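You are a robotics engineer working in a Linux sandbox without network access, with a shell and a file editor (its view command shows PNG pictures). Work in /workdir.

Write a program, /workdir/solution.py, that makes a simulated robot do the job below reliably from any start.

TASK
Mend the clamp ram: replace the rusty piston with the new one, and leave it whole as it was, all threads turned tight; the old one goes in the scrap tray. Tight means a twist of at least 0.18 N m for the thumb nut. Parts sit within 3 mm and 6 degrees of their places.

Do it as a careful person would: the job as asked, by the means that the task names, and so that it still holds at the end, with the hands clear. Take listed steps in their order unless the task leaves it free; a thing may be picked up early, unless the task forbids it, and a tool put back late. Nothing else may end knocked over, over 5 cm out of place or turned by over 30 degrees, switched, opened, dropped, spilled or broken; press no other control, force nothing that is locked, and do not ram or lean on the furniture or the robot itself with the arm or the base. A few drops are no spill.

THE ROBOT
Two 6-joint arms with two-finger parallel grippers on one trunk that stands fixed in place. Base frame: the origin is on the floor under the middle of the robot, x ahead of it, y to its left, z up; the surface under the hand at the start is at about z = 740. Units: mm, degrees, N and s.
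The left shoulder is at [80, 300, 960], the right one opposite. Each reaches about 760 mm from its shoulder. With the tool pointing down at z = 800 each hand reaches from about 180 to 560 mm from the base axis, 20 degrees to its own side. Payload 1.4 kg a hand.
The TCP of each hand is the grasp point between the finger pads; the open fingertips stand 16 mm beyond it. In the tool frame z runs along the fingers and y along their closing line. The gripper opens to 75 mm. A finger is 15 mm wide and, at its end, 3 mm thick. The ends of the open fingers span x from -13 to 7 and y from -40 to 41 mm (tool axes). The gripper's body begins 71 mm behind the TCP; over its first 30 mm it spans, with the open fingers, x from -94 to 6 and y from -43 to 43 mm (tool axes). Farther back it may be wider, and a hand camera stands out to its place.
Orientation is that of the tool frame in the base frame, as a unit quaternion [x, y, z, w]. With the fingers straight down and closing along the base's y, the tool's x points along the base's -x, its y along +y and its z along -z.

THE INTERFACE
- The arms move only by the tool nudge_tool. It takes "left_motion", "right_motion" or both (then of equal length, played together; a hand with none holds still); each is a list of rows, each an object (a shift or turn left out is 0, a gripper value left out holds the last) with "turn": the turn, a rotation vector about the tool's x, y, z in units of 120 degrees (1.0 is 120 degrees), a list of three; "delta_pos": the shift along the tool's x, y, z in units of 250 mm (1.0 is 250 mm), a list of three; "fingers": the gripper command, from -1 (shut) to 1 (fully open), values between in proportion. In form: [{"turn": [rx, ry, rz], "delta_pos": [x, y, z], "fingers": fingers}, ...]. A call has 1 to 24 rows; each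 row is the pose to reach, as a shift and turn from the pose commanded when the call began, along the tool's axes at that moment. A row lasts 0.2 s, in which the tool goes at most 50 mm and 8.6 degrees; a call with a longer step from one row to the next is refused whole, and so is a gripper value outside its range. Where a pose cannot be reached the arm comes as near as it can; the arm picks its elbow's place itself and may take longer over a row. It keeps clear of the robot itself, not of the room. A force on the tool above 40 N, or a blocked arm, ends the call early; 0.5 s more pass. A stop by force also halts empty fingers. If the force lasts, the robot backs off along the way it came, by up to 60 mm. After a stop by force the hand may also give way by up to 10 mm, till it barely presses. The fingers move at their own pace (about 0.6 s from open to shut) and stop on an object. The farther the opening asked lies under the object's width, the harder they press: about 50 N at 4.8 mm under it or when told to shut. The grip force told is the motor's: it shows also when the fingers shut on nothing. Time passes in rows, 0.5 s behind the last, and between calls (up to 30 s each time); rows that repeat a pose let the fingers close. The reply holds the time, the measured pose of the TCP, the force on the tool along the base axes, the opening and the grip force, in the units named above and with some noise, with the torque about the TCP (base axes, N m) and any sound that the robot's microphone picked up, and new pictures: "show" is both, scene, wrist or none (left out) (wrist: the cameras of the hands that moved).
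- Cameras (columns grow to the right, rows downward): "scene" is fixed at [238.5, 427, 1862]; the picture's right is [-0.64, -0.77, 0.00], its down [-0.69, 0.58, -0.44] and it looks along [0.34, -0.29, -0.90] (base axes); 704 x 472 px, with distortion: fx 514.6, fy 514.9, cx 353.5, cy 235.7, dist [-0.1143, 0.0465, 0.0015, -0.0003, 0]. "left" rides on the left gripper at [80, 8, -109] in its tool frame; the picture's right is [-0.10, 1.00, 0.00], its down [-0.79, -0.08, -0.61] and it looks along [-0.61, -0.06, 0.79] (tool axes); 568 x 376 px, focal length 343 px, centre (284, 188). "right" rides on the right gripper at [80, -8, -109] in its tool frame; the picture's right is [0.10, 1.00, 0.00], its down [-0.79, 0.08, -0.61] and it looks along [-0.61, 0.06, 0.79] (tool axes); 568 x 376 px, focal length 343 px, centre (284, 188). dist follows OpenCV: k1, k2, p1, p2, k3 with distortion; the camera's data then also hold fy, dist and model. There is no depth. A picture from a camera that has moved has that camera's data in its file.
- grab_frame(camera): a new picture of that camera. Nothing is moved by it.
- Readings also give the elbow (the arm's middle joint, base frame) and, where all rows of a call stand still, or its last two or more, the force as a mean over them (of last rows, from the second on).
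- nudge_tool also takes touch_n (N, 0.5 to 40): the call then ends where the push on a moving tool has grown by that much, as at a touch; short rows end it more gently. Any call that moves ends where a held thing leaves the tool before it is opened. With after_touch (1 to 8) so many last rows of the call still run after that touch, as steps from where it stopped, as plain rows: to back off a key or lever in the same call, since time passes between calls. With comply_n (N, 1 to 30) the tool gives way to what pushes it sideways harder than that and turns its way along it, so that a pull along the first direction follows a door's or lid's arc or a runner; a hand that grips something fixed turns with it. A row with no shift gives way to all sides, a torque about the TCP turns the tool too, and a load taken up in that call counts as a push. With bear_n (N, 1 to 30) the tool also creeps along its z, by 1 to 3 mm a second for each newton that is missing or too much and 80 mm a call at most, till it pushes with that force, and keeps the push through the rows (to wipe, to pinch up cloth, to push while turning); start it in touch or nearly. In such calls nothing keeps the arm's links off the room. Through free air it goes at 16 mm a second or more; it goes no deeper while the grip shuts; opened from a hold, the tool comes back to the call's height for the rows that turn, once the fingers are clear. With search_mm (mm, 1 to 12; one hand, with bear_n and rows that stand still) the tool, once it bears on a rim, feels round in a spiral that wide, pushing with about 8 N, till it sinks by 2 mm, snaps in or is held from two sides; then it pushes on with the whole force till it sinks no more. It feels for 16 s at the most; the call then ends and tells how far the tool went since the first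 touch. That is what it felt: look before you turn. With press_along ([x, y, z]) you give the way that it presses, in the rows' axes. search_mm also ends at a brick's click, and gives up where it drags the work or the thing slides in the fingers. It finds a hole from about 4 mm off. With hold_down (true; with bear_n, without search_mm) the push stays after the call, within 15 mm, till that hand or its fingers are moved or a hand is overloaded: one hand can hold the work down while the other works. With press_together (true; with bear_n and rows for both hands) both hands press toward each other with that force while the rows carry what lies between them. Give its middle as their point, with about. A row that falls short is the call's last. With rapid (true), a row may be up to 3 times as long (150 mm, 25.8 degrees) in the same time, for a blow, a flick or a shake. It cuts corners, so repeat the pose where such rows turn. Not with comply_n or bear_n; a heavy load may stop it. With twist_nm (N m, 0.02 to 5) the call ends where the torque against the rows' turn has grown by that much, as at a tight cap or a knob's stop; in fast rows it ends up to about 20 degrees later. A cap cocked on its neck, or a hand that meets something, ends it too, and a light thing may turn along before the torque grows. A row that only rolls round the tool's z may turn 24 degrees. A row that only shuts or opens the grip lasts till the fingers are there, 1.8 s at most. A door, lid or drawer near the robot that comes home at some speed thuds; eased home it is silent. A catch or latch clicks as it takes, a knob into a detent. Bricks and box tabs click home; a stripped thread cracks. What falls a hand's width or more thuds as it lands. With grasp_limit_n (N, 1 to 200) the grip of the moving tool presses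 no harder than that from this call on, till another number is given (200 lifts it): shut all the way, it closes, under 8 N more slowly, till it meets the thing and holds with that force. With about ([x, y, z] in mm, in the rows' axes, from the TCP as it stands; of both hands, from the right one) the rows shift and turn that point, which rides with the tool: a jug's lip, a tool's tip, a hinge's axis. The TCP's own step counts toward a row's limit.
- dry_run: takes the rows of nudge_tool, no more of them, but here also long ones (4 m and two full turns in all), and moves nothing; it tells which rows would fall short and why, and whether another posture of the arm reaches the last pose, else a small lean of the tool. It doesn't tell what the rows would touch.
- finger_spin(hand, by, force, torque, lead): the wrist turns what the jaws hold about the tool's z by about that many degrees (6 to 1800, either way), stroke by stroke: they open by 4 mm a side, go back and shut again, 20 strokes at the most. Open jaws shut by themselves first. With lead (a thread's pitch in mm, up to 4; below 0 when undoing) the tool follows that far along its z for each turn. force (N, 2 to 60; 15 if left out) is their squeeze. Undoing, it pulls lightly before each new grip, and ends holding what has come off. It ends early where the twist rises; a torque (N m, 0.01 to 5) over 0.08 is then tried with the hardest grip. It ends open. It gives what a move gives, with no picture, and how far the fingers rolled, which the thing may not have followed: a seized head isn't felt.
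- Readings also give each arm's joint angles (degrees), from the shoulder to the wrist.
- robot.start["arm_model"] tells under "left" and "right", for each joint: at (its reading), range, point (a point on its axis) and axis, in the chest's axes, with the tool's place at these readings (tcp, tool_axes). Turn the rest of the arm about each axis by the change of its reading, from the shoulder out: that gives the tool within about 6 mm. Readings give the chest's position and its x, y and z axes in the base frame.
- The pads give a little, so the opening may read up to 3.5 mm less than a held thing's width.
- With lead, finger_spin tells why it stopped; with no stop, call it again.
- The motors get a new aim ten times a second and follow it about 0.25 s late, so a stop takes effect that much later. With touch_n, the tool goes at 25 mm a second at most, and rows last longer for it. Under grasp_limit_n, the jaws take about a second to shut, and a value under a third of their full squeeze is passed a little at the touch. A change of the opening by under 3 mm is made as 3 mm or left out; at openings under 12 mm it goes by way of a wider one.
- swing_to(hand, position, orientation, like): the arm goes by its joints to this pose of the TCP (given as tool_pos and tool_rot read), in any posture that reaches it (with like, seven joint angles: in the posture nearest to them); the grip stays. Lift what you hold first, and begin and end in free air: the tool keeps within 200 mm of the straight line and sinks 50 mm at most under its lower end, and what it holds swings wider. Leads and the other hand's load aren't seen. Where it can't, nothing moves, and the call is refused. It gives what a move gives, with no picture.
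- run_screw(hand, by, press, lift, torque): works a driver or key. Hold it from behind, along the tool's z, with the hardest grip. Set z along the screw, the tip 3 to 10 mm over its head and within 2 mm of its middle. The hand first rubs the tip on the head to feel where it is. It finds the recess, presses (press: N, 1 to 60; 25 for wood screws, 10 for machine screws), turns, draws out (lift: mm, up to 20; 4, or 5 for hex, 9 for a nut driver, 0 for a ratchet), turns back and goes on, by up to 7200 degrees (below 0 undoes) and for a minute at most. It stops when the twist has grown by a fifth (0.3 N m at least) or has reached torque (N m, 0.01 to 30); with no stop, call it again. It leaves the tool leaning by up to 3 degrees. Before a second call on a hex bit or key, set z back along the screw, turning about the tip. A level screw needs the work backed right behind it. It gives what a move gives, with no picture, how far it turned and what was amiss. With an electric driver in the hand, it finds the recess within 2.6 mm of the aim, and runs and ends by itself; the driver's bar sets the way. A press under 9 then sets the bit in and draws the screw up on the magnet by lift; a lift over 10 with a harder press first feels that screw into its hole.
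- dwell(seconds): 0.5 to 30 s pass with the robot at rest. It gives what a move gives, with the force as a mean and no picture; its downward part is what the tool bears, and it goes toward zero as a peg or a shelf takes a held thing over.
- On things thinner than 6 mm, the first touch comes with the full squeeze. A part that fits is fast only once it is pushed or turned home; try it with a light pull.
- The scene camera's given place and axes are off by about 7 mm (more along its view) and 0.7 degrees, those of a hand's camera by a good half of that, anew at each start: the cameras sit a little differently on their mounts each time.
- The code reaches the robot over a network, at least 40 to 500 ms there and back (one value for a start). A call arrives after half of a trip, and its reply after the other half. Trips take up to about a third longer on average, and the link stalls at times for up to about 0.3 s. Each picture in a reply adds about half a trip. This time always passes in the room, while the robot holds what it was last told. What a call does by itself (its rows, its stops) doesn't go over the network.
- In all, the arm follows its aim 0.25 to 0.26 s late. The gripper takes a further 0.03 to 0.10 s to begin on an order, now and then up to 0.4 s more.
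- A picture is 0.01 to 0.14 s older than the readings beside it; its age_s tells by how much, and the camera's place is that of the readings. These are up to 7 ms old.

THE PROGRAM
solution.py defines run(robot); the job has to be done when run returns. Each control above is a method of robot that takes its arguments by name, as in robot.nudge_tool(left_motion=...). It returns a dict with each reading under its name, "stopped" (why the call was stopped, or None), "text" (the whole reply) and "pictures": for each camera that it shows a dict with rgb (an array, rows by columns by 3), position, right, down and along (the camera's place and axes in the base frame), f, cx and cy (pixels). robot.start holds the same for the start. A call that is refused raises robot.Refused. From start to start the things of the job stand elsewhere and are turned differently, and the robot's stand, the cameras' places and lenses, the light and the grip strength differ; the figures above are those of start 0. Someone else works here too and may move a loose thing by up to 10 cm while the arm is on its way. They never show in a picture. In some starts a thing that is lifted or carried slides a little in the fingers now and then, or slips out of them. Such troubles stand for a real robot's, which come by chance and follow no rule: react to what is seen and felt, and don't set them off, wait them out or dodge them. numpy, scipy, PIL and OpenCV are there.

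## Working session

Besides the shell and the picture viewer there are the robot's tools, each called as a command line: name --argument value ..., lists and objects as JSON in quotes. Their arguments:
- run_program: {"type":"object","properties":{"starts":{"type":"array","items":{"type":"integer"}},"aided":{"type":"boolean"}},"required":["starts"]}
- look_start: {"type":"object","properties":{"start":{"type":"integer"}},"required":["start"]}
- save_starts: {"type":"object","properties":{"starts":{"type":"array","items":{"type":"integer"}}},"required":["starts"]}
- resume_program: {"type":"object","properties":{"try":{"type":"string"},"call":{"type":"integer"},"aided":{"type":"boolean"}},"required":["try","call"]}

Start 0 reads:
time: 0.0
left_tool_pos: [396.9, 301.5, 884.6]
left_tool_rot: [0.003, 1.0, 0.004, -0.001]
left_contact_force: [-0.6, 0.4, 0.3]
left_torque: [0.0, 0.0, 0.03]
left_grip_width: 74.9
left_grip_force: 0.2
left_joint angles: [0.0, 26.8, 0.0, 93.3, 60.0, 90.4, -0.3]
left_elbow: [198.9, 300.0, 1196.1]
right_tool_pos: [393.6, -299.3, 884.3]
right_tool_rot: [-0.005, 1.0, -0.004, -0.007]
right_contact_force: [-0.1, -0.1, -0.3]
right_torque: [0.01, -0.02, 0.01]
right_grip_width: 74.9
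right_grip_force: 0.1
right_joint angles: [0.3, 26.8, 0.0, 93.5, 60.6, 90.4, -0.3]
right_elbow: [198.9, -299.0, 1196.0]
chest position: [-0.0, 0.1, 960.0]
chest axes: [[1.0, 0.0, 0.0], [0.0, 1.0, 0.0], [0.0, 0.0, 1.0]]
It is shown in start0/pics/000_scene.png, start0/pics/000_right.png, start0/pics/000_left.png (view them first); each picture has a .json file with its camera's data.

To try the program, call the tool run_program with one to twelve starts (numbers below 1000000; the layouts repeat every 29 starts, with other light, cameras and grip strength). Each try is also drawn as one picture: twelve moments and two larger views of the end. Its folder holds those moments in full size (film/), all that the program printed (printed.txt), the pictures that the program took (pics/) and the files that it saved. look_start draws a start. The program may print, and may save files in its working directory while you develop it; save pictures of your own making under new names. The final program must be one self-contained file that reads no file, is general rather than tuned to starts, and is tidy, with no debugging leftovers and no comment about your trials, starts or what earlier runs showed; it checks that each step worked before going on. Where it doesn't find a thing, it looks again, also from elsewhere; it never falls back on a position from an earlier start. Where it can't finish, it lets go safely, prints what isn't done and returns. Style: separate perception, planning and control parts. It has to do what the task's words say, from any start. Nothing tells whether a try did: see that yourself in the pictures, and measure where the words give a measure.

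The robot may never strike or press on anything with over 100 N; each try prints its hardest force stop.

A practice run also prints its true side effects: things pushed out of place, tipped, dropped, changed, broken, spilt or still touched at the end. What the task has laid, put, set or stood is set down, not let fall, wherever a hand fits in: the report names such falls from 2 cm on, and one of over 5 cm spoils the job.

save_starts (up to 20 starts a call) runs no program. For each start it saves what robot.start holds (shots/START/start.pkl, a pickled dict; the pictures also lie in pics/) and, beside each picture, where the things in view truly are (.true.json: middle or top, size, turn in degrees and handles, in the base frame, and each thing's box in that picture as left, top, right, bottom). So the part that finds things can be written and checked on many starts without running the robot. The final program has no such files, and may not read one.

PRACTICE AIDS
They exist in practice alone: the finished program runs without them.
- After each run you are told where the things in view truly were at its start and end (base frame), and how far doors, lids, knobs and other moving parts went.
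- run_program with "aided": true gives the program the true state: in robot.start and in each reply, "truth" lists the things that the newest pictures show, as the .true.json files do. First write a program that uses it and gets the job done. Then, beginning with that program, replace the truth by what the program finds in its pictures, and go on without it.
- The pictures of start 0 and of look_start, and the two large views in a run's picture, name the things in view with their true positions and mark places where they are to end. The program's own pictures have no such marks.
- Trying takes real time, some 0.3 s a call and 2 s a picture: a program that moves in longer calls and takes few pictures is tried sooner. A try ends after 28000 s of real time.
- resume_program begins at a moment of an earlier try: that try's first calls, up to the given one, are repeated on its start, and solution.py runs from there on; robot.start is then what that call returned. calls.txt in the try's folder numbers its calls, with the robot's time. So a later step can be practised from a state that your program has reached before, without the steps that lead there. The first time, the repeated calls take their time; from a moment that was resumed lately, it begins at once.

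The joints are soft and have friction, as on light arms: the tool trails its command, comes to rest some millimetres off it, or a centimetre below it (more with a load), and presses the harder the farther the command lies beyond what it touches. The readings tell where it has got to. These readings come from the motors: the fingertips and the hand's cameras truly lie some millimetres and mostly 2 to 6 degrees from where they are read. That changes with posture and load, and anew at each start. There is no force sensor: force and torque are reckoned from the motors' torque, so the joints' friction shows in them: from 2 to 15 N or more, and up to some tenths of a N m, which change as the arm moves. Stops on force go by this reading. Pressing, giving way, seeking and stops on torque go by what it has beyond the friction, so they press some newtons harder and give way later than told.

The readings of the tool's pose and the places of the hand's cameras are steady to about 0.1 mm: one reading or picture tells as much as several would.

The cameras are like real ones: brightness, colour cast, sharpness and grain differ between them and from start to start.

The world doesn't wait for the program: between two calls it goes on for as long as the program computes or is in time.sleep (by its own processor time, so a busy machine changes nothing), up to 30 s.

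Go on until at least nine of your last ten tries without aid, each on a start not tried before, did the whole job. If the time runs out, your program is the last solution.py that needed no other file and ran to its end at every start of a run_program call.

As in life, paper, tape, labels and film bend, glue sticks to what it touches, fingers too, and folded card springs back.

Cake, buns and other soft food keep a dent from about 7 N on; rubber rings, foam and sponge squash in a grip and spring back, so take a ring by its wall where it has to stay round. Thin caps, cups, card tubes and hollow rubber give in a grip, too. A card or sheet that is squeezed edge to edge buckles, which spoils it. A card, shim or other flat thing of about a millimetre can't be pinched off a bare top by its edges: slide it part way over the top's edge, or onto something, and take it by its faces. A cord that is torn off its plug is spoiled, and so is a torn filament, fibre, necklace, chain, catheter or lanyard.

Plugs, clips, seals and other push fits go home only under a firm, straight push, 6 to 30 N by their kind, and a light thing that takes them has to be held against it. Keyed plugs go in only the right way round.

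```bash
cd /workdir; ls -laR . | head -50; cat start0/pics/*.json; nproc; python3 -V
```

```text
.:
total 16
drwxr-xr-x  4 agent agent 4096 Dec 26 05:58 .
drwxr-xr-x 22 root  root  4096 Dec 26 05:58 ..
drwxr-xr-x  2 agent agent 4096 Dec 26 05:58 pics
drwxr-xr-x  3 agent agent 4096 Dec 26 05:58 start0

./pics:
total 8
drwxr-xr-x 2 agent agent 4096 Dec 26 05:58 .
drwxr-xr-x 4 agent agent 4096 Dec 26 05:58 ..

./start0:
total 12
drwxr-xr-x 3 agent agent 4096 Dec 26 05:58 .
drwxr-xr-x 4 agent agent 4096 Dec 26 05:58 ..
drwxr-xr-x 2 agent agent 4096 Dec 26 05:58 pics

./start0/pics:
total 1040
drwxr-xr-x 2 agent agent   4096 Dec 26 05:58 .
drwxr-xr-x 3 agent agent   4096 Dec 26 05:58 ..
-rw-r--r-- 1 agent agent    195 Jan  1  1970 000_left.json
-rw-r--r-- 1 agent agent 253885 Jan  1  1970 000_left.png
-rw-r--r-- 1 agent agent    197 Jan  1  1970 000_right.json
-rw-r--r-- 1 agent agent 244057 Jan  1  1970 000_right.png
-rw-r--r-- 1 agent agent    275 Jan  1  1970 000_scene.json
-rw-r--r-- 1 agent agent 542336 Jan  1  1970 000_scene.png
{"position": [317.2, 309.1, 993.8], "right": [0.1036, 0.9946, 0.0054], "down": [0.7872, -0.0852, 0.6107], "along": [0.6079, -0.059, -0.7919], "f": 342.7, "cx": 284.0, "cy": 188.0, "age_s": 0.048}{"position": [315.2, -308.2, 994.9], "right": [-0.1074, 0.9942, -0.0062], "down": [0.7951, 0.0896, 0.5997], "along": [0.5968, 0.0595, -0.8002], "f": 342.7, "cx": 284.0, "cy": 188.0, "age_s": 0.022}{"position": [238.5, 427.0, 1862.0], "right": [-0.6441, -0.765, 0.0], "down": [-0.6859, 0.5775, -0.4428], "along": [0.3387, -0.2852, -0.8966], "f": 514.6, "cx": 353.5, "cy": 235.7, "fy": 514.9, "dist": [-0.1143, 0.0465, 0.0015, -0.0003, 0], "model": "radial", "age_s": 0.074}2
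Python 3.13.15
```

View /workdir/start0/pics/000_scene.png

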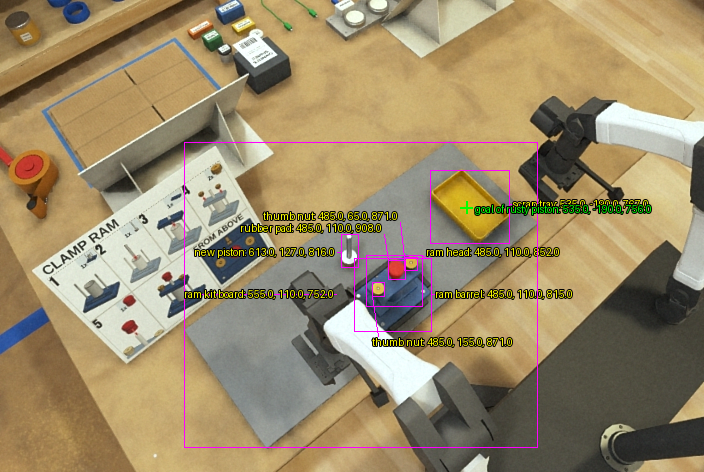

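View /workdir/start0/pics/000_right.png

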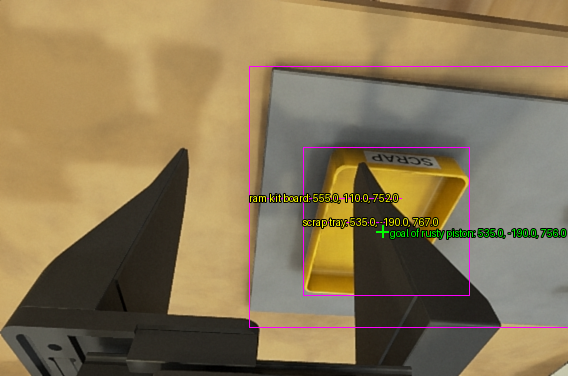

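View /workdir/start0/pics/000_left.png

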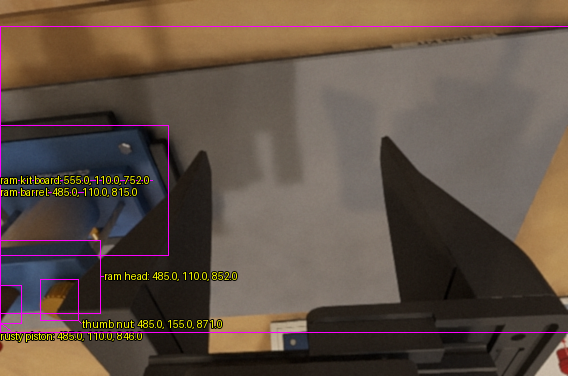

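save_starts --starts '[0,1,2,3,4,5,6,7,8,9,10,11,12,13,14,15,16,17,18,19]'

```text
shots/0: start.pkl, pics/000_scene.true.json, pics/000_right.true.json, pics/000_left.true.json
shots/1: start.pkl, pics/000_scene.true.json, pics/000_right.true.json, pics/000_left.true.json
shots/2: start.pkl, pics/000_scene.true.json, pics/000_right.true.json, pics/000_left.true.json
shots/3: start.pkl, pics/000_scene.true.json, pics/000_right.true.json, pics/000_left.true.json
shots/4: start.pkl, pics/000_scene.true.json, pics/000_right.true.json, pics/000_left.true.json
shots/5: start.pkl, pics/000_scene.true.json, pics/000_right.true.json, pics/000_left.true.json
shots/6: start.pkl, pics/000_scene.true.json, pics/000_right.true.json, pics/000_left.true.json
shots/7: start.pkl, pics/000_scene.true.json, pics/000_right.true.json, pics/000_left.true.json
shots/8: start.pkl, pics/000_scene.true.json, pics/000_right.true.json, pics/000_left.true.json
shots/9: start.pkl, pics/000_scene.true.json, pics/000_right.true.json, pics/000_left.true.json
shots/10: start.pkl, pics/000_scene.true.json, pics/000_right.true.json, pics/000_left.true.json
shots/11: start.pkl, pics/000_scene.true.json, pics/000_right.true.json, pics/000_left.true.json
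shots/12: start.pkl, pics/000_scene.true.json, pics/000_right.true.json, pics/000_left.true.json
shots/13: start.pkl, pics/000_scene.true.json, pics/000_right.true.json, pics/000_left.true.json
shots/14: start.pkl, pics/000_scene.true.json, pics/000_right.true.json, pics/000_left.true.json
shots/15: start.pkl, pics/000_scene.true.json, pics/000_right.true.json, pics/000_left.true.json
shots/16: start.pkl, pics/000_scene.true.json, pics/000_right.true.json, pics/000_left.true.json
shots/17: start.pkl, pics/000_scene.true.json, pics/000_right.true.json, pics/000_left.true.json
shots/18: start.pkl, pics/000_scene.true.json, pics/000_right.true.json, pics/000_left.true.json
shots/19: start.pkl, pics/000_scene.true.json, pics/000_right.true.json, pics/000_left.true.json
```

look_start --start 1

```text
time: 0.0
left_tool_pos: [397.4, 301.0, 885.4]
left_tool_rot: [0.0, 1.0, -0.003, 0.004]
left_contact_force: [-0.2, -0.2, 0.2]
left_torque: [-0.01, -0.03, 0.01]
left_grip_width: 75.0
left_grip_force: 0.0
left_joint angles: [-0.3, 26.5, 0.0, 93.5, 59.7, 89.7, -0.3]
left_elbow: [198.1, 300.9, 1196.1]
right_tool_pos: [397.5, -303.3, 884.2]
right_tool_rot: [0.0, 1.0, -0.004, 0.001]
right_contact_force: [-0.4, 0.1, 0.7]
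right_torque: [0.03, -0.01, 0.0]
right_grip_width: 75.0
right_grip_force: 0.1
right_joint angles: [-0.3, 26.8, 0.0, 93.3, 59.8, 90.5, -0.3]
right_elbow: [199.1, -301.0, 1195.9]
chest position: [0.2, -0.1, 960.0]
chest axes: [[1.0, 0.0, 0.0], [0.0, 1.0, 0.0], [0.0, 0.0, 1.0]]
pictures: runs/002_start1/pics/000_scene.png, runs/002_start1/pics/000_right.png, runs/002_start1/pics/000_left.png
```

```bash
cd /workdir; ls shots/0 shots/0/pics; python3 -c "
import json,pickle
d=json.load(open('shots/0/pics/000_scene.true.json'))
print(json.dumps(d,indent=0)[:5000].replace('\n',' '))
s=pickle.load(open('shots/0/start.pkl','rb'))
for k,v in s.items():
    if k=='pictures':
        for c,p in v.items(): print(c,{a:(b if a!='rgb' else b.shape) for a,b in p.items()})
    else: print(k,v)
"
```

```text
shots/0:
pics
start.pkl

shots/0/pics:
000_left.json
000_left.png
000_left.true.json
000_right.json
000_right.png
000_right.true.json
000_scene.json
000_scene.png
000_scene.true.json
{ "time_s": 0.0, "things": [ { "name": "new piston", "centre": [ 613.0, 127.0, 816.0 ], "size": [ 38.0, 38.0, 128.0 ], "yaw": 170.0, "tilt": 0, "foot_top_z": [ 752.0, 880.0 ], "box": [ 341, 234, 358, 267 ] }, { "name": "ram head", "centre": [ 485.0, 110.0, 852.0 ], "size": [ 115.0, 50.0, 21.0 ], "yaw": -90.0, "tilt": 0, "foot_top_z": [ 842.0, 863.0 ], "box": [ 366, 255, 422, 306 ] }, { "name": "rubber pad", "centre": [ 485.0, 110.0, 908.0 ], "size": [ 33.0, 33.0, 25.0 ], "yaw": -90.0, "tilt": 0, "foot_top_z": [ 896.0, 921.0 ], "box": [ 388, 260, 405, 279 ] }, { "name": "thumb nut", "centre": [ 485.0, 155.0, 871.0 ], "size": [ 25.0, 25.0, 17.0 ], "yaw": -90.0, "tilt": 0, "foot_top_z": [ 863.0, 880.0 ], "box": [ 372, 282, 384, 296 ] }, { "name": "thumb nut", "centre": [ 485.0, 65.0, 871.0 ], "size": [ 25.0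, 25.0, 17.0 ], "yaw": -90.0, "tilt": 0, "foot_top_z": [ 863.0, 880.0 ], "box": [ 404, 257, 417, 270 ] }, { "name": "rusty piston", "centre": [ 485.0, 110.0, 846.0 ], "size": [ 38.0, 38.0, 128.0 ], "yaw": -90.0, "tilt": 0, "foot_top_z": [ 782.0, 910.0 ] }, { "name": "ram scrap", "top": [ 535.0, -190.0, 756.0 ], "size": [ 104.0, 164.0 ], "yaw": -90.0 }, { "name": "scrap tray", "centre": [ 535.0, -190.0, 767.0 ], "size": [ 110.0, 170.0, 30.0 ], "yaw": -90.0, "tilt": 0, "foot_top_z": [ 752.0, 782.0 ], "box": [ 430, 170, 509, 243 ] }, { "name": "ram barrel", "centre": [ 485.0, 110.0, 815.0 ], "size": [ 150.0, 110.0, 127.0 ], "yaw": -90.0, "tilt": 0, "foot_top_z": [ 752.0, 879.0 ], "box": [ 354, 258, 431, 331 ] }, { "name": "ram kit board", "centre": [ 555.0, 110.0, 752.0 ], "size": [ 820.0, 320.0, 24.0 ], "yaw": -90.0, "tilt": 0, "foot_top_z": [ 740.0, 764.0 ], "box": [ 184, 142, 537, 447 ] } ] }
stopped None
text time: 0.0
left_tool_pos: [396.9, 301.5, 884.6]
left_tool_rot: [0.003, 1.0, 0.004, -0.001]
left_contact_force: [-0.6, 0.4, 0.3]
left_torque: [0.0, 0.0, 0.03]
left_grip_width: 74.9
left_grip_force: 0.2
left_joint angles: [0.0, 26.8, 0.0, 93.3, 60.0, 90.4, -0.3]
left_elbow: [198.9, 300.0, 1196.1]
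right_tool_pos: [393.6, -299.3, 884.3]
right_tool_rot: [-0.005, 1.0, -0.004, -0.007]
right_contact_force: [-0.1, -0.1, -0.3]
right_torque: [0.01, -0.02, 0.01]
right_grip_width: 74.9
right_grip_force: 0.1
right_joint angles: [0.3, 26.8, 0.0, 93.5, 60.6, 90.4, -0.3]
right_elbow: [198.9, -299.0, 1196.0]
chest position: [-0.0, 0.1, 960.0]
chest axes: [[1.0, 0.0, 0.0], [0.0, 1.0, 0.0], [0.0, 0.0, 1.0]]
time 0.0
left_tool_pos [396.9, 301.5, 884.6]
left_tool_rot [0.003, 1.0, 0.004, -0.001]
left_contact_force [-0.6, 0.4, 0.3]
left_torque [0.0, 0.0, 0.03]
left_grip_width 74.9
left_grip_force 0.2
left_joint angles [0.0, 26.8, 0.0, 93.3, 60.0, 90.4, -0.3]
left_elbow [198.9, 300.0, 1196.1]
right_tool_pos [393.6, -299.3, 884.3]
right_tool_rot [-0.005, 1.0, -0.004, -0.007]
right_contact_force [-0.1, -0.1, -0.3]
right_torque [0.01, -0.02, 0.01]
right_grip_width 74.9
right_grip_force 0.1
right_joint angles [0.3, 26.8, 0.0, 93.5, 60.6, 90.4, -0.3]
right_elbow [198.9, -299.0, 1196.0]
chest position [-0.0, 0.1, 960.0]
chest axes [[1.0, 0.0, 0.0], [0.0, 1.0, 0.0], [0.0, 0.0, 1.0]]
scene {'position': array([ 238.5,  427. , 1862. ]), 'right': array([-0.6441, -0.765 ,  0.    ]), 'down': array([-0.6859,  0.5775, -0.4428]), 'along': array([ 0.3387, -0.2852, -0.8966]), 'f': 514.6, 'cx': 353.5, 'cy': 235.7, 'fy': 514.9, 'dist': array([-0.1143,  0.0465,  0.0015, -0.0003,  0.    ]), 'model': 'radial', 'age_s': 0.074, 'rgb': (472, 704, 3)}
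right {'position': array([ 315.2, -308.2,  994.9]), 'right': array([-0.1074,  0.9942, -0.0062]), 'down': array([0.7951, 0.0896, 0.5997]), 'along': array([ 0.5968,  0.0595, -0.8002]), 'f': 342.7, 'cx': 284.0, 'cy': 188.0, 'age_s': 0.022, 'rgb': (376, 568, 3)}
left {'position': array([317.2, 309.1, 993.8]), 'right': array([0.1036, 0.9946, 0.0054]), 'down': array([ 0.7872, -0.0852,  0.6107]), 'along': array([ 0.6079, -0.059 , -0.7919]), 'f': 342.7, 'cx': 284.0, 'cy': 188.0, 'age_s': 0.048, 'rgb': (376, 568, 3)}
arm_model {'left': {'at': [-0.03, 26.77, 0.0, 93.29, 60.0, 90.37, -0.32], 'range': [[-148.0, 173.0], [-88.0, 118.0], [0.0, 0.0], [2.0, 175.0], [-88.0, 88.0], [2.0, 178.0], [-118.0, 118.0]], 'point': [[60.0, 300.0, -40.9], [80.0, 300.0, 0.0], [80.0, 300.0, 0.0], [198.9, 300.1, 235.7], [441.0, 300.2, 164.9], [480.4, 300.2, 90.9], [440.9, 300.4, 55.6]], 'axis': [[0.0, 0.0, -1.0], [-0.0005, 1.0, 0.0], [0.0, 0.0, 0.0], [-0.0005, 1.0, 0.0], [-0.0005, 1.0, 0.0], [1.0, 0.0005, -0.001], [0.001, -0.0064, 1.0]], 'slides': [False, False, False, False, False, False, False], 'tcp': [396.8, 301.5, -75.3], 'tool_axes': [[-1.0, 0.0051, 0.0011], [0.0051, 1.0, 0.0064], [-0.001, 0.0064, -1.0]]}, 'right': {'at': [0.32, 26.82, 0.0, 93.45, 60.55, 90.4, -0.3], 'range': [[-148.0, 173.0], [-88.0, 118.0], [0.0, 0.0], [2.0, 175.0], [-88.0, 88.0], [2.0, 178.0], [-118.0, 118.0]], 'point': [[60.0, -300.0, -40.9], [80.0, -299.9, 0.0], [80.0, -299.9, 0.0], [199.1, -299.2, 235.6], [440.9, -297.9, 163.9], [479.4, -297.7, 89.4], [439.4, -298.1, 54.6]], 'axis': [[0.0, 0.0, 1.0], [-0.0056, 1.0, 0.0], [0.0, 0.0, 0.0], [-0.0056, 1.0, 0.0], [-0.0056, 1.0, 0.0], [-0.9999, -0.0056, 0.0144], [-0.0144, -0.0071, -0.9999]], 'slides': [False, False, False, False, False, False, False], 'tcp': [393.5, -299.5, -75.7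], 'tool_axes': [[-0.9998, -0.0108, 0.0144], [-0.0109, 0.9999, -0.0069], [-0.0144, -0.0071, -0.9999]]}}
```

View /workdir/runs/002_start1/pics/000_scene.png

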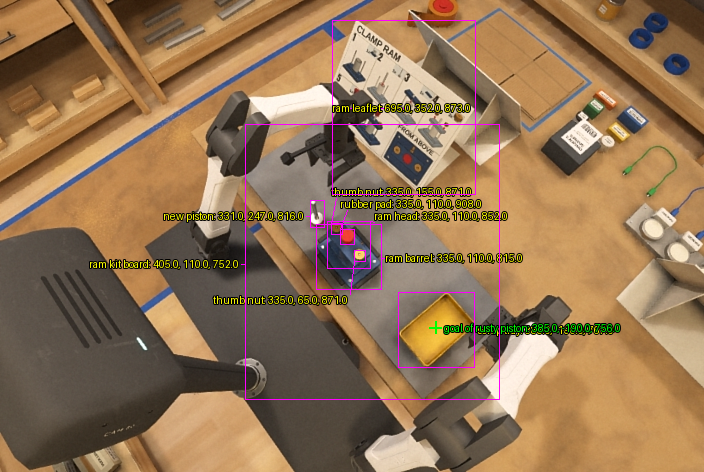

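save_starts --starts '[20,21,22,23,24,25,26,27,28]'

```text
shots/20: start.pkl, pics/000_scene.true.json, pics/000_right.true.json, pics/000_left.true.json
shots/21: start.pkl, pics/000_scene.true.json, pics/000_right.true.json, pics/000_left.true.json
shots/22: start.pkl, pics/000_scene.true.json, pics/000_right.true.json, pics/000_left.true.json
shots/23: start.pkl, pics/000_scene.true.json, pics/000_right.true.json, pics/000_left.true.json
shots/24: start.pkl, pics/000_scene.true.json, pics/000_right.true.json, pics/000_left.true.json
shots/25: start.pkl, pics/000_scene.true.json, pics/000_right.true.json, pics/000_left.true.json
shots/26: start.pkl, pics/000_scene.true.json, pics/000_right.true.json, pics/000_left.true.json
shots/27: start.pkl, pics/000_scene.true.json, pics/000_right.true.json, pics/000_left.true.json
shots/28: start.pkl, pics/000_scene.true.json, pics/000_right.true.json, pics/000_left.true.json
```

```bash
cd /workdir; cat > tab.py <<'E'
import json,pickle,glob
for i in range(29):
    try: d=json.load(open(f'shots/{i}/pics/000_scene.true.json'))
    except: continue
    s=pickle.load(open(f'shots/{i}/start.pkl','rb'))
    print(i, 'cam',s['scene']['position'], s['scene']['f'],s['scene']['rgb'].shape, s['left']['f'], s['left_tool_pos'], s['chest position'])
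    for t in d['things']:
        if t['name'] in('ram scrap',): continue
        print('    ',t['name'],t.get('centre'),t['size'],t['yaw'],t.get('foot_top_z'), 'box' in t)
E
python3 tab.py | head -80
python3 -c "
from PIL import Image
import pickle
s=pickle.load(open('shots/0/start.pkl','rb'))
im=Image.fromarray(s['scene']['rgb'])
im.crop((20,135,290,370)).resize((1350,1175),Image.LANCZOS).save('/tmp/a.png')
im.crop((320,215,450,345)).resize((1040,1040),Image.LANCZOS).save('/tmp/b.png')
"
```

```text
Traceback (most recent call last):
  File "/workdir/tab.py", line 6, in <module>
    print(i, 'cam',s['scene']['position'], s['scene']['f'],s['scene']['rgb'].shape, s['left']['f'], s['left_tool_pos'], s['chest position'])
                   ~^^^^^^^^^
KeyError: 'scene'
Traceback (most recent call last):
  File "<string>", line 5, in <module>
    im=Image.fromarray(s['scene']['rgb'])
                       ~^^^^^^^^^
KeyError: 'scene'
```

View /tmp/a.png

```text
The path /tmp/a.png does not exist. Please provide a valid path.
```

View /tmp/b.png

```text
The path /tmp/b.png does not exist. Please provide a valid path.
```

```bash
cd /workdir; cat > tab.py <<'E'
import json,pickle,glob
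for i in range(29):
    d=json.load(open(f'shots/{i}/pics/000_scene.true.json'))
    s=pickle.load(open(f'shots/{i}/start.pkl','rb')); p=s['pictures']
    print(i, 'cam',p['scene']['position'], p['scene']['f'],p['scene']['rgb'].shape, p['left']['f'],p['left']['rgb'].shape, s['left_tool_pos'], s['chest position'])
    o=''
    for t in d['things']:
        if t['name'] in('ram scrap','rusty piston','rubber pad','ram head'): continue
        o+=f"  {t['name']} {[int(x) for x in t.get('centre')]} {int(t['yaw'])}"+('' if 'box' in t else ' HID')
    print(o)
E
python3 tab.py
python3 -c "
from PIL import Image
import pickle
s=pickle.load(open('shots/0/start.pkl','rb'))
im=Image.fromarray(s['pictures']['scene']['rgb'])
im.crop((20,135,290,370)).resize((1350,1175),Image.LANCZOS).save('/tmp/a.png')
im.crop((320,215,450,345)).resize((1040,1040),Image.LANCZOS).save('/tmp/b.png')
"
```

```text
0 cam [ 238.5  427.  1862. ] 514.6 (472, 704, 3) 342.7 (376, 568, 3) [396.9, 301.5, 884.6] [-0.0, 0.1, 960.0]
  new piston [613, 127, 816] 170  thumb nut [485, 155, 871] -90  thumb nut [485, 65, 871] -90  scrap tray [535, -190, 767] -90  ram barrel [485, 110, 815] -90  ram kit board [555, 110, 752] -90
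1 cam [ 133.9 -159.8 1831.6] 408.7 (472, 704, 3) 342.7 (376, 568, 3) [397.4, 301.0, 885.4] [0.2, -0.1, 960.0]
  new piston [331, 247, 816] -20  thumb nut [335, 155, 871] -90  thumb nut [335, 65, 871] -90  scrap tray [385, -190, 767] -90  ram barrel [335, 110, 815] -90  ram kit board [405, 110, 752] -90  ram leaflet [695, 352, 873] -85
2 cam [  70.5  887.8 1535. ] 548.9 (472, 704, 3) 342.7 (376, 568, 3) [401.4, 300.8, 889.5] [0.0, -0.1, 959.9]
  new piston [381, 267, 816] 61  thumb nut [385, 65, 871] -90  scrap tray [435, -190, 767] -90  ram barrel [385, 110, 815] -90  ram kit board [455, 110, 752] -90  ram leaflet [738, 479, 873] -85
3 cam [  31.5  820.2 1510. ] 548.1 (472, 704, 3) 342.7 (376, 568, 3) [393.3, 299.6, 888.0] [-0.1, -0.0, 960.0]
  new piston [464, 341, 816] 48  thumb nut [435, 155, 871] -90  thumb nut [435, 65, 871] -90  scrap tray [485, -190, 767] -90  ram barrel [435, 110, 815] -90  ram kit board [505, 110, 752] -90  ram leaflet [793, 430, 873] -88
4 cam [  79.9  483.  2190.9] 567.0 (472, 704, 3) 342.7 (376, 568, 3) [399.8, 303.0, 885.1] [-0.1, -0.0, 959.8]
  new piston [446, 345, 816] -125  thumb nut [435, 155, 871] -90  thumb nut [435, 65, 871] -90  scrap tray [485, -190, 767] -90  ram barrel [435, 110, 815] -90  ram kit board [505, 110, 752] -90  ram leaflet [797, 449, 873] -88
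5 cam [ -74.3  912.5 1433.2] 546.0 (472, 704, 3) 342.7 (376, 568, 3) [397.8, 298.4, 885.5] [0.0, -0.1, 959.9]
  new piston [456, 311, 816] -132  thumb nut [335, 155, 871] -90  thumb nut [335, 65, 871] -90  scrap tray [385, -190, 767] -90  ram barrel [335, 110, 815] -90  ram kit board [405, 110, 752] -90  ram leaflet [707, 456, 873] -90
6 cam [ 154.2  -12.  1874.2] 535.5 (472, 704, 3) 342.7 (376, 568, 3) [398.2, 300.9, 884.8] [-0.1, -0.1, 960.1]
  new piston [531, 249, 816] -172  thumb nut [485, 155, 871] -90  thumb nut [485, 65, 871] -90  scrap tray [535, -190, 767] -90  ram barrel [485, 110, 815] -90  ram kit board [555, 110, 752] -90
7 cam [  75.1  348.  2199.9] 567.0 (472, 704, 3) 342.7 (376, 568, 3) [393.0, 302.8, 889.4] [0.0, 0.1, 960.1]
  new piston [445, 220, 816] 91  thumb nut [435, 55, 871] -90  thumb nut [435, -35, 871] -90  scrap tray [485, -290, 767] -90  ram barrel [435, 10, 815] -90  ram kit board [505, 10, 752] -90  ram leaflet [800, 362, 873] -95
8 cam [  58.   267.3 2254.2] 567.0 (472, 704, 3) 342.7 (376, 568, 3) [396.9, 303.3, 884.5] [-0.1, -0.0, 959.9]
  new piston [529, 94, 816] 23  thumb nut [435, 205, 871] -90  thumb nut [435, 115, 871] -90  ram barrel [435, 160, 815] -90  scrap tray [485, -140, 767] -90  ram kit board [505, 160, 752] -90  ram leaflet [802, 487, 873] -94
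9 cam [ 206.5  221.9 1888.4] 547.9 (472, 704, 3) 342.7 (376, 568, 3) [395.7, 300.9, 886.4] [0.1, -0.2, 960.0]
  new piston [634, 366, 816] -108  thumb nut [485, 205, 871] -90  thumb nut [485, 115, 871] -90  ram barrel [485, 160, 815] -90  scrap tray [535, -140, 767] -90  ram kit board [555, 160, 752] -90
10 cam [ 160.1 1146.5 1710.3] 567.0 (472, 704, 3) 342.7 (376, 568, 3) [396.3, 298.9, 891.5] [-0.1, 0.1, 960.0]
  new piston [567, 155, 816] 2  thumb nut [435, 155, 871] -90 HID  thumb nut [435, 65, 871] -90  scrap tray [485, -190, 767] -90  ram barrel [435, 110, 815] -90  ram kit board [505, 110, 752] -90  ram leaflet [795, 369, 873] -96
11 cam [  38.3  980.8 1436. ] 567.0 (472, 704, 3) 342.7 (376, 568, 3) [398.1, 299.9, 884.9] [0.1, -0.3, 960.1]
  new piston [329, 282, 816] -12  thumb nut [385, 205, 871] -90  thumb nut [385, 115, 871] -90  ram barrel [385, 160, 815] -90  ram kit board [455, 160, 752] -90  scrap tray [435, -140, 767] -90  ram leaflet [749, 458, 873] -95
12 cam [  64.9  108.5 1876.6] 567.0 (472, 704, 3) 342.7 (376, 568, 3) [398.3, 297.0, 885.8] [-0.1, 0.0, 960.1]
  new piston [537, 231, 816] 134  thumb nut [385, 155, 871] -90  thumb nut [385, 65, 871] -90  scrap tray [435, -190, 767] -90  ram barrel [385, 110, 815] -90  ram kit board [455, 110, 752] -90  ram leaflet [746, 418, 873] -93
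13 cam [ -55.2 -438.9 1582.4] 539.1 (472, 704, 3) 342.7 (376, 568, 3) [396.3, 300.6, 885.5] [-0.0, 0.1, 959.8]
  new piston [501, 199, 816] -4  thumb nut [435, 55, 871] -90  thumb nut [435, -35, 871] -90  scrap tray [485, -290, 767] -90  ram barrel [435, 10, 815] -90  ram kit board [505, 10, 752] -90  ram leaflet [782, 291, 873] -89
14 cam [  94.6  242.  1828. ] 512.8 (472, 704, 3) 342.7 (376, 568, 3) [396.6, 297.0, 885.1] [0.0, -0.1, 960.0]
  new piston [501, 216, 816] -117  thumb nut [435, 105, 871] -90  thumb nut [435, 15, 871] -90  scrap tray [485, -240, 767] -90  ram barrel [435, 60, 815] -90  ram kit board [505, 60, 752] -90  ram leaflet [794, 377, 873] -87
15 cam [ 250.2  206.5 1875.1] 514.3 (472, 704, 3) 342.7 (376, 568, 3) [396.6, 299.7, 885.3] [-0.2, -0.1, 960.0]
  new piston [464, 206, 816] -41  thumb nut [435, 105, 871] -90  thumb nut [435, 15, 871] -90  scrap tray [485, -240, 767] -90  ram barrel [435, 60, 815] -90  ram kit board [505, 60, 752] -90  ram leaflet [801, 358, 873] -89
16 cam [ 203.   -58.  1863.5] 472.9 (472, 704, 3) 342.7 (376, 568, 3) [397.6, 299.7, 885.2] [0.1, -0.0, 960.0]
  new piston [466, 274, 816] -130  thumb nut [485, 155, 871] -90  thumb nut [485, 65, 871] -90  scrap tray [535, -190, 767] -90  ram barrel [485, 110, 815] -90  ram kit board [555, 110, 752] -90
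17 cam [ 150.   298.5 1865.6] 538.4 (472, 704, 3) 342.7 (376, 568, 3) [397.9, 301.2, 885.8] [0.0, 0.1, 960.0]
  new piston [634, 455, 816] -37  thumb nut [485, 205, 871] -90  thumb nut [485, 115, 871] -90  ram barrel [485, 160, 815] -90  scrap tray [535, -140, 767] -90  ram kit board [555, 160, 752] -90
18 cam [  62.6  -15.  2246.7] 567.0 (472, 704, 3) 342.7 (376, 568, 3) [396.9, 300.5, 884.7] [-0.1, -0.1, 960.0]
  new piston [579, 261, 816] 110  thumb nut [485, 205, 871] -90  thumb nut [485, 115, 871] -90  ram barrel [485, 160, 815] -90  scrap tray [535, -140, 767] -90  ram kit board [555, 160, 752] -90
19 cam [ 203.7 -138.  1862.1] 474.5 (472, 704, 3) 342.7 (376, 568, 3) [398.5, 300.9, 885.1] [0.1, 0.0, 960.0]
  new piston [422, 184, 816] 159  thumb nut [435, 105, 871] -90  thumb nut [435, 15, 871] -90  scrap tray [485, -240, 767] -90  ram barrel [435, 60, 815] -90  ram kit board [505, 60, 752] -90  ram leaflet [814, 406, 873] -89
20 cam [ 179.5  -11.9 1861.5] 544.1 (472, 704, 3) 342.7 (376, 568, 3) [399.5, 302.0, 885.3] [0.0, 0.1, 959.9]
  new piston [461, 298, 816] 162  thumb nut [435, 105, 871] -90  thumb nut [435, 15, 871] -90  scrap tray [485, -240, 767] -90  ram barrel [435, 60, 815] -90  ram kit board [505, 60, 752] -90  ram leaflet [795, 373, 873] -93
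21 cam [ -82.8 -643.2 1894.8] 567.0 (472, 704, 3) 342.7 (376, 568, 3) [395.5, 297.1, 885.8] [-0.1, 0.1, 960.2]
  new piston [502, 281, 816] 43  thumb nut [435, 205, 871] -90  thumb nut [435, 115, 871] -90  ram barrel [435, 160, 815] -90  ram kit board [505, 160, 752] -90  scrap tray [485, -140, 767] -90
22 cam [ 222.9 -183.4 1838. ] 407.7 (472, 704, 3) 342.7 (376, 568, 3) [398.9, 298.6, 884.9] [-0.1, -0.0, 960.0]
  new piston [543, 254, 816] 86  thumb nut [435, 155, 871] -90  thumb nut [435, 65, 871] -90  scrap tray [485, -190, 767] -90  ram barrel [435, 110, 815] -90  ram kit board [505, 110, 752] -90  ram leaflet [788, 408, 873] -87
23 cam [ 144.7  147.2 1903. ] 567.0 (472, 704, 3) 342.7 (376, 568, 3) [399.4, 299.6, 884.6] [0.1, -0.1, 960.0]
  new piston [541, 208, 816] -7  thumb nut [435, 155, 871] -90  thumb nut [435, 65, 871] -90  scrap tray [485, -190, 767] -90  ram barrel [435, 110, 815] -90  ram kit board [505, 110, 752] -90  ram leaflet [789, 472, 873] -89
24 cam [   9.3  374.5 2150. ] 567.0 (472, 704, 3) 342.7 (376, 568, 3) [396.8, 298.6, 884.8] [0.1, 0.1, 960.2]
  new piston [520, 43, 816] 69  thumb nut [385, 55, 871] -90  thumb nut [385, -35, 871] -90  scrap tray [435, -290, 767] -90  ram barrel [385, 10, 815] -90  ram kit board [455, 10, 752] -90  ram leaflet [747, 320, 873] -87
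25 cam [-155.4 -349.1 2025. ] 567.0 (472, 704, 3) 342.7 (376, 568, 3) [398.8, 297.5, 886.4] [0.1, -0.0, 960.1]
  new piston [463, 324, 816] -70  thumb nut [435, 205, 871] -90  thumb nut [435, 115, 871] -90  ram barrel [435, 160, 815] -90  scrap tray [485, -140, 767] -90  ram kit board [505, 160, 752] -90  ram leaflet [792, 376, 873] -98
26 cam [-275.7 -504.7 1949.2] 567.0 (472, 704, 3) 342.7 (376, 568, 3) [397.1, 300.7, 884.8] [-0.1, -0.3, 960.1]
  new piston [500, 293, 816] -50  thumb nut [335, 155, 871] -90  thumb nut [335, 65, 871] -90  scrap tray [385, -190, 767] -90  ram barrel [335, 110, 815] -90  ram kit board [405, 110, 752] -90  ram leaflet [684, 449, 873] -91
27 cam [ 163.5  112.2 1892.4] 567.0 (472, 704, 3) 342.7 (376, 568, 3) [393.6, 300.0, 889.7] [0.1, -0.2, 960.2]
  new piston [362, 275, 816] 140  thumb nut [385, 155, 871] -90  thumb nut [385, 65, 871] -90  scrap tray [435, -190, 767] -90  ram barrel [385, 110, 815] -90  ram kit board [455, 110, 752] -90  ram leaflet [733, 399, 873] -87
28 cam [ -29.3  759.5 1529.2] 551.9 (472, 704, 3) 342.7 (376, 568, 3) [397.4, 303.2, 885.5] [0.2, 0.0, 959.9]
  new piston [513, 375, 816] -143  thumb nut [385, 155, 871] -90  thumb nut [385, 65, 871] -90  scrap tray [435, -190, 767] -90  ram barrel [385, 110, 815] -90  ram kit board [455, 110, 752] -90  ram leaflet [745, 387, 873] -89
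```

View /tmp/a.png

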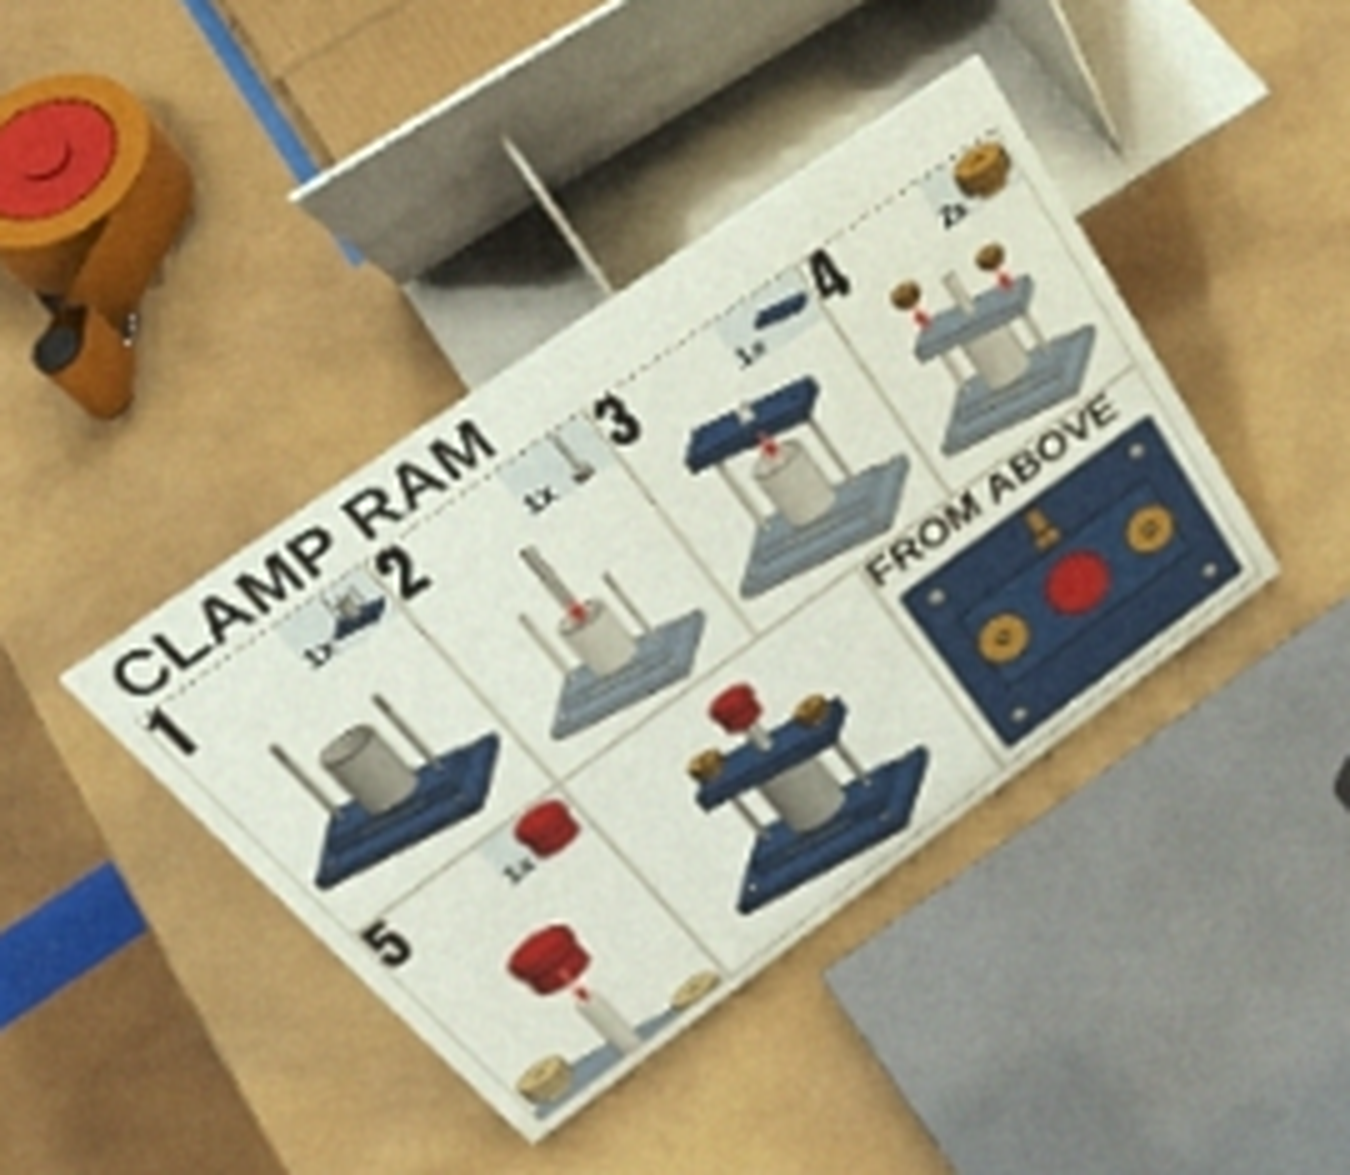

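View /tmp/b.png

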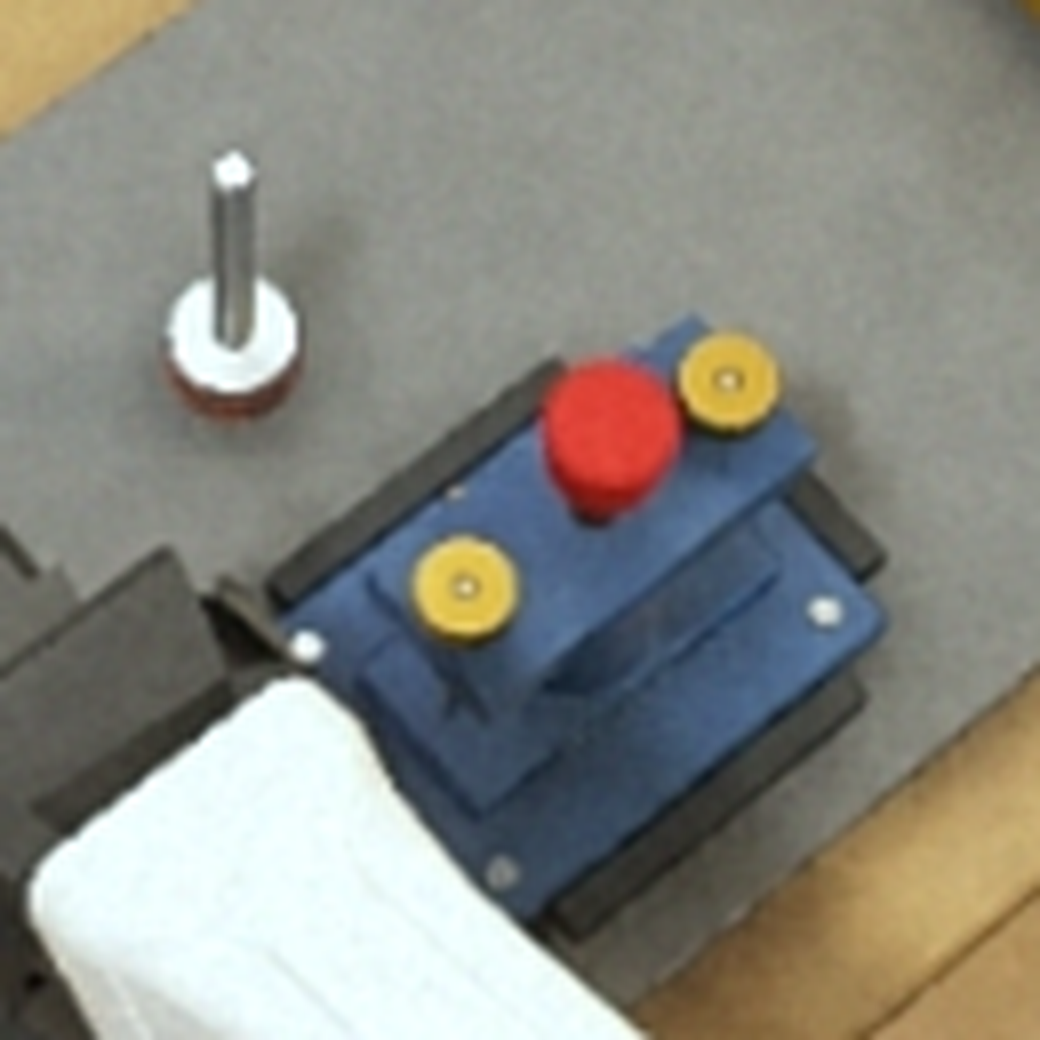

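```bash
mkdir -p /workdir/dev; cd /workdir/dev; cat > kin.py <<'E'
import numpy as np
from scipy.spatial.transform import Rotation as Rot
def rotv(v): return Rot.from_rotvec(v).as_matrix()
def pose(R,p):
    T=np.eye(4);T[:3,:3]=R;T[:3,3]=p;return T
def inv(T):
    return pose(T[:3,:3].T,-T[:3,:3].T@T[:3,3])
def tool_rot(yaw,pitch=0.0):
    """fingers down, leaning forward by pitch (deg), heading yaw (deg)"""
    return rotv([0,0,np.radians(yaw)])@rotv([0,-np.radians(pitch),0])@np.diag([-1.,1,-1])
class Kin:
    def __init__(s,start,hand):
        m=start['arm_model'][hand]
        s.idx=[0,1,3,4,5,6]
        s.at=np.array(m['at'])[s.idx]; s.rng=np.array(m['range'])[s.idx]
        c=np.array(start['chest position'])
        s.pt=np.array(m['point'])[s.idx]+c; s.ax=np.array(m['axis'])[s.idx]
        s.ax/=np.linalg.norm(s.ax,axis=1)[:,None]
        R=Rot.from_matrix(np.array(m['tool_axes']).T).as_matrix()
        s.T0=pose(R,np.array(m['tcp'])+c)
    def fk(s,q,jac=False):
        T=np.eye(4);P=[];A=[]
        for i in range(6):
            P.append(T[:3,:3]@s.pt[i]+T[:3,3]);A.append(T[:3,:3]@s.ax[i])
            R=rotv(s.ax[i]*np.radians(q[i]-s.at[i]))
            T=T@pose(R,s.pt[i]-R@s.pt[i])
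        T=T@s.T0
        if not jac: return T
        P=np.array(P);A=np.array(A)
        return T,np.vstack([np.cross(A,T[:3,3]-P).T,A.T]),P
    def ik(s,T,q0=None):
        q=np.array(s.at if q0 is None else q0,float)
        W=np.array([1,1,1,200,200,200.])
        for it in range(60):
            F,J,_=s.fk(q,True)
            e=np.r_[T[:3,3]-F[:3,3],Rot.from_matrix(T[:3,:3]@F[:3,:3].T).as_rotvec()]*W
            if np.linalg.norm(e)<0.05: break
            J=J*W[:,None]
            d=np.degrees(np.linalg.solve(J.T@J+100*np.eye(6),J.T@e))
            d*=min(1,20/np.abs(d).max())
            q=np.clip(q+d,s.rng[:,0],s.rng[:,1])
        return q,np.linalg.norm(e)
E
cat > reach.py <<'E'
from kin import *
import pickle
st=pickle.load(open('../shots/0/start.pkl','rb'))
K={h:Kin(st,h) for h in('left','right')}
def rng(h,p,pitch=0):
    ok=[]
    for yaw in range(-180,180,10):
        q0=K[h].at.copy()
        b=np.degrees(np.arctan2(p[1]-(300 if h=='left' else -300),p[0]-60))
        q0[0]=-b if h=='left' else b
        d=(yaw-b+180)%360-180
        q0[5]=np.clip(d if h=='left' else -d,-110,110)
        q,e=K[h].ik(pose(tool_rot(yaw,pitch),p),q0)
        m=np.min(np.minimum(q-K[h].rng[:,0],K[h].rng[:,1]-q))
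        ok.append('.' if e>1 else ('#' if m>8 else '+'))
    return ''.join(ok)
print(' '*30,'-180     -90      0        90')
for ram in [(335,110),(385,10),(385,110),(385,160),(435,10),(435,60),(435,110),(435,160),(485,110),(485,160)]:
    for nm,d in [('nutL',(0,45,872)),('nutLup',(0,45,900)),('nutR',(0,-45,872)),('nutRup',(0,-45,900)),('padup',(0,0,940))]:
        p=np.array([ram[0]+d[0],ram[1]+d[1],d[2]])
        print(str(ram).ljust(12),nm.ljust(8),' '*8,rng('left',p),' ',rng('right',p))
E
python3 reach.py
```

```text
                               -180     -90      0        90
(335, 110)   nutL              ...+#######################+........   +...................................
(335, 110)   nutLup            ...+#######################+........   ....................................
(335, 110)   nutR              ..+#######################+.........   ...........+##########++++#########+
(335, 110)   nutRup            ..+#######################+.........   ...........+######+++.....++++#####+
(335, 110)   padup             ...########################+........   ....................................
(385, 10)    nutL              ..+#######################+.........   ...........+####++..........++#####+
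(385, 10)    nutLup            ..+#######################+.........   ...........+##++..............+++##+
(385, 10)    nutR              ..#######++++++++++######+..........   ..........+#######################+.
(385, 10)    nutRup            ..####+++..........+++###+..........   ..........+#######################+.
(385, 10)    padup             ..+###++++........+++++###+.........   ...........#+++++............++++#+.
(385, 110)   nutL              ....########################+.......   ....................................
(385, 110)   nutLup            ....########################+.......   ....................................
(385, 110)   nutR              ...########################.........   ...........+###++............++####+
(385, 110)   nutRup            ...########################.........   ...........+#++................+++#+
(385, 110)   padup             ...+#######################+........   ....................................
(385, 160)   nutL              ....+########################.......   ....................................
(385, 160)   nutLup            ....+########################.......   ....................................
(385, 160)   nutR              ...+#######################+........   ...........+.......................+
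(385, 160)   nutRup            ...+#######################+........   ....................................
(385, 160)   padup             ....########################+.......   ....................................
(435, 10)    nutL              ...+#######################+........   ...........++....................++.
(435, 10)    nutLup            ...+######++++++++++#######+........   ....................................
(435, 10)    nutR              ..+#++................++##+.........   ..........+########++++++#########..
(435, 10)    nutRup            ..++....................+++.........   ..........+####++++......++++#####..
(435, 10)    padup             ..+++...................+++.........   ..........+.......................+.
(435, 60)    nutL              ...+#######################+........   ....................................
(435, 60)    nutLup            ...+#######################+........   ....................................
(435, 60)    nutR              ..+######+++.....+++######+.........   ..........+###++.............++###+.
(435, 60)    nutRup            ..+####++...........+++###+.........   ..........+#++.................++#+.
(435, 60)    padup             ...+#++++............++++##+........   ....................................
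(435, 110)   nutL              ....+#######################+.......   ....................................
(435, 110)   nutLup            ....+#######################+.......   ....................................
(435, 110)   nutR              ...+#######################+........   ...........+......................+.
(435, 110)   nutRup            ...+########+++++++########+........   ....................................
(435, 110)   padup             ...+#####+++++++++++++#####+........   ....................................
(435, 160)   nutL              .....########################.......   ....................................
(435, 160)   nutLup            .....########################.......   ....................................
(435, 160)   nutR              ....#######################+........   ....................................
(435, 160)   nutRup            ....#######################+........   ....................................
(435, 160)   padup             ....+#########+++++#########+.......   ....................................
(485, 110)   nutL              ....+#######################+.......   ....................................
(485, 110)   nutLup            ....+#######++++++++++######+.......   ....................................
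(485, 110)   nutR              ...+####++...........++####+........   ....................................
(485, 110)   nutRup            ...+#+++...............+++#+........   ....................................
(485, 110)   padup             ....+++..................+++........   ....................................
(485, 160)   nutL              .....+#######################+......   ....................................
(485, 160)   nutLup            .....+##########++###########+......   ....................................
(485, 160)   nutR              ....+#######++++++++########........   ....................................
(485, 160)   nutRup            ....+####+++........+++#####........   ....................................
(485, 160)   padup             ....+#+++++............++++#+.......   ....................................
```

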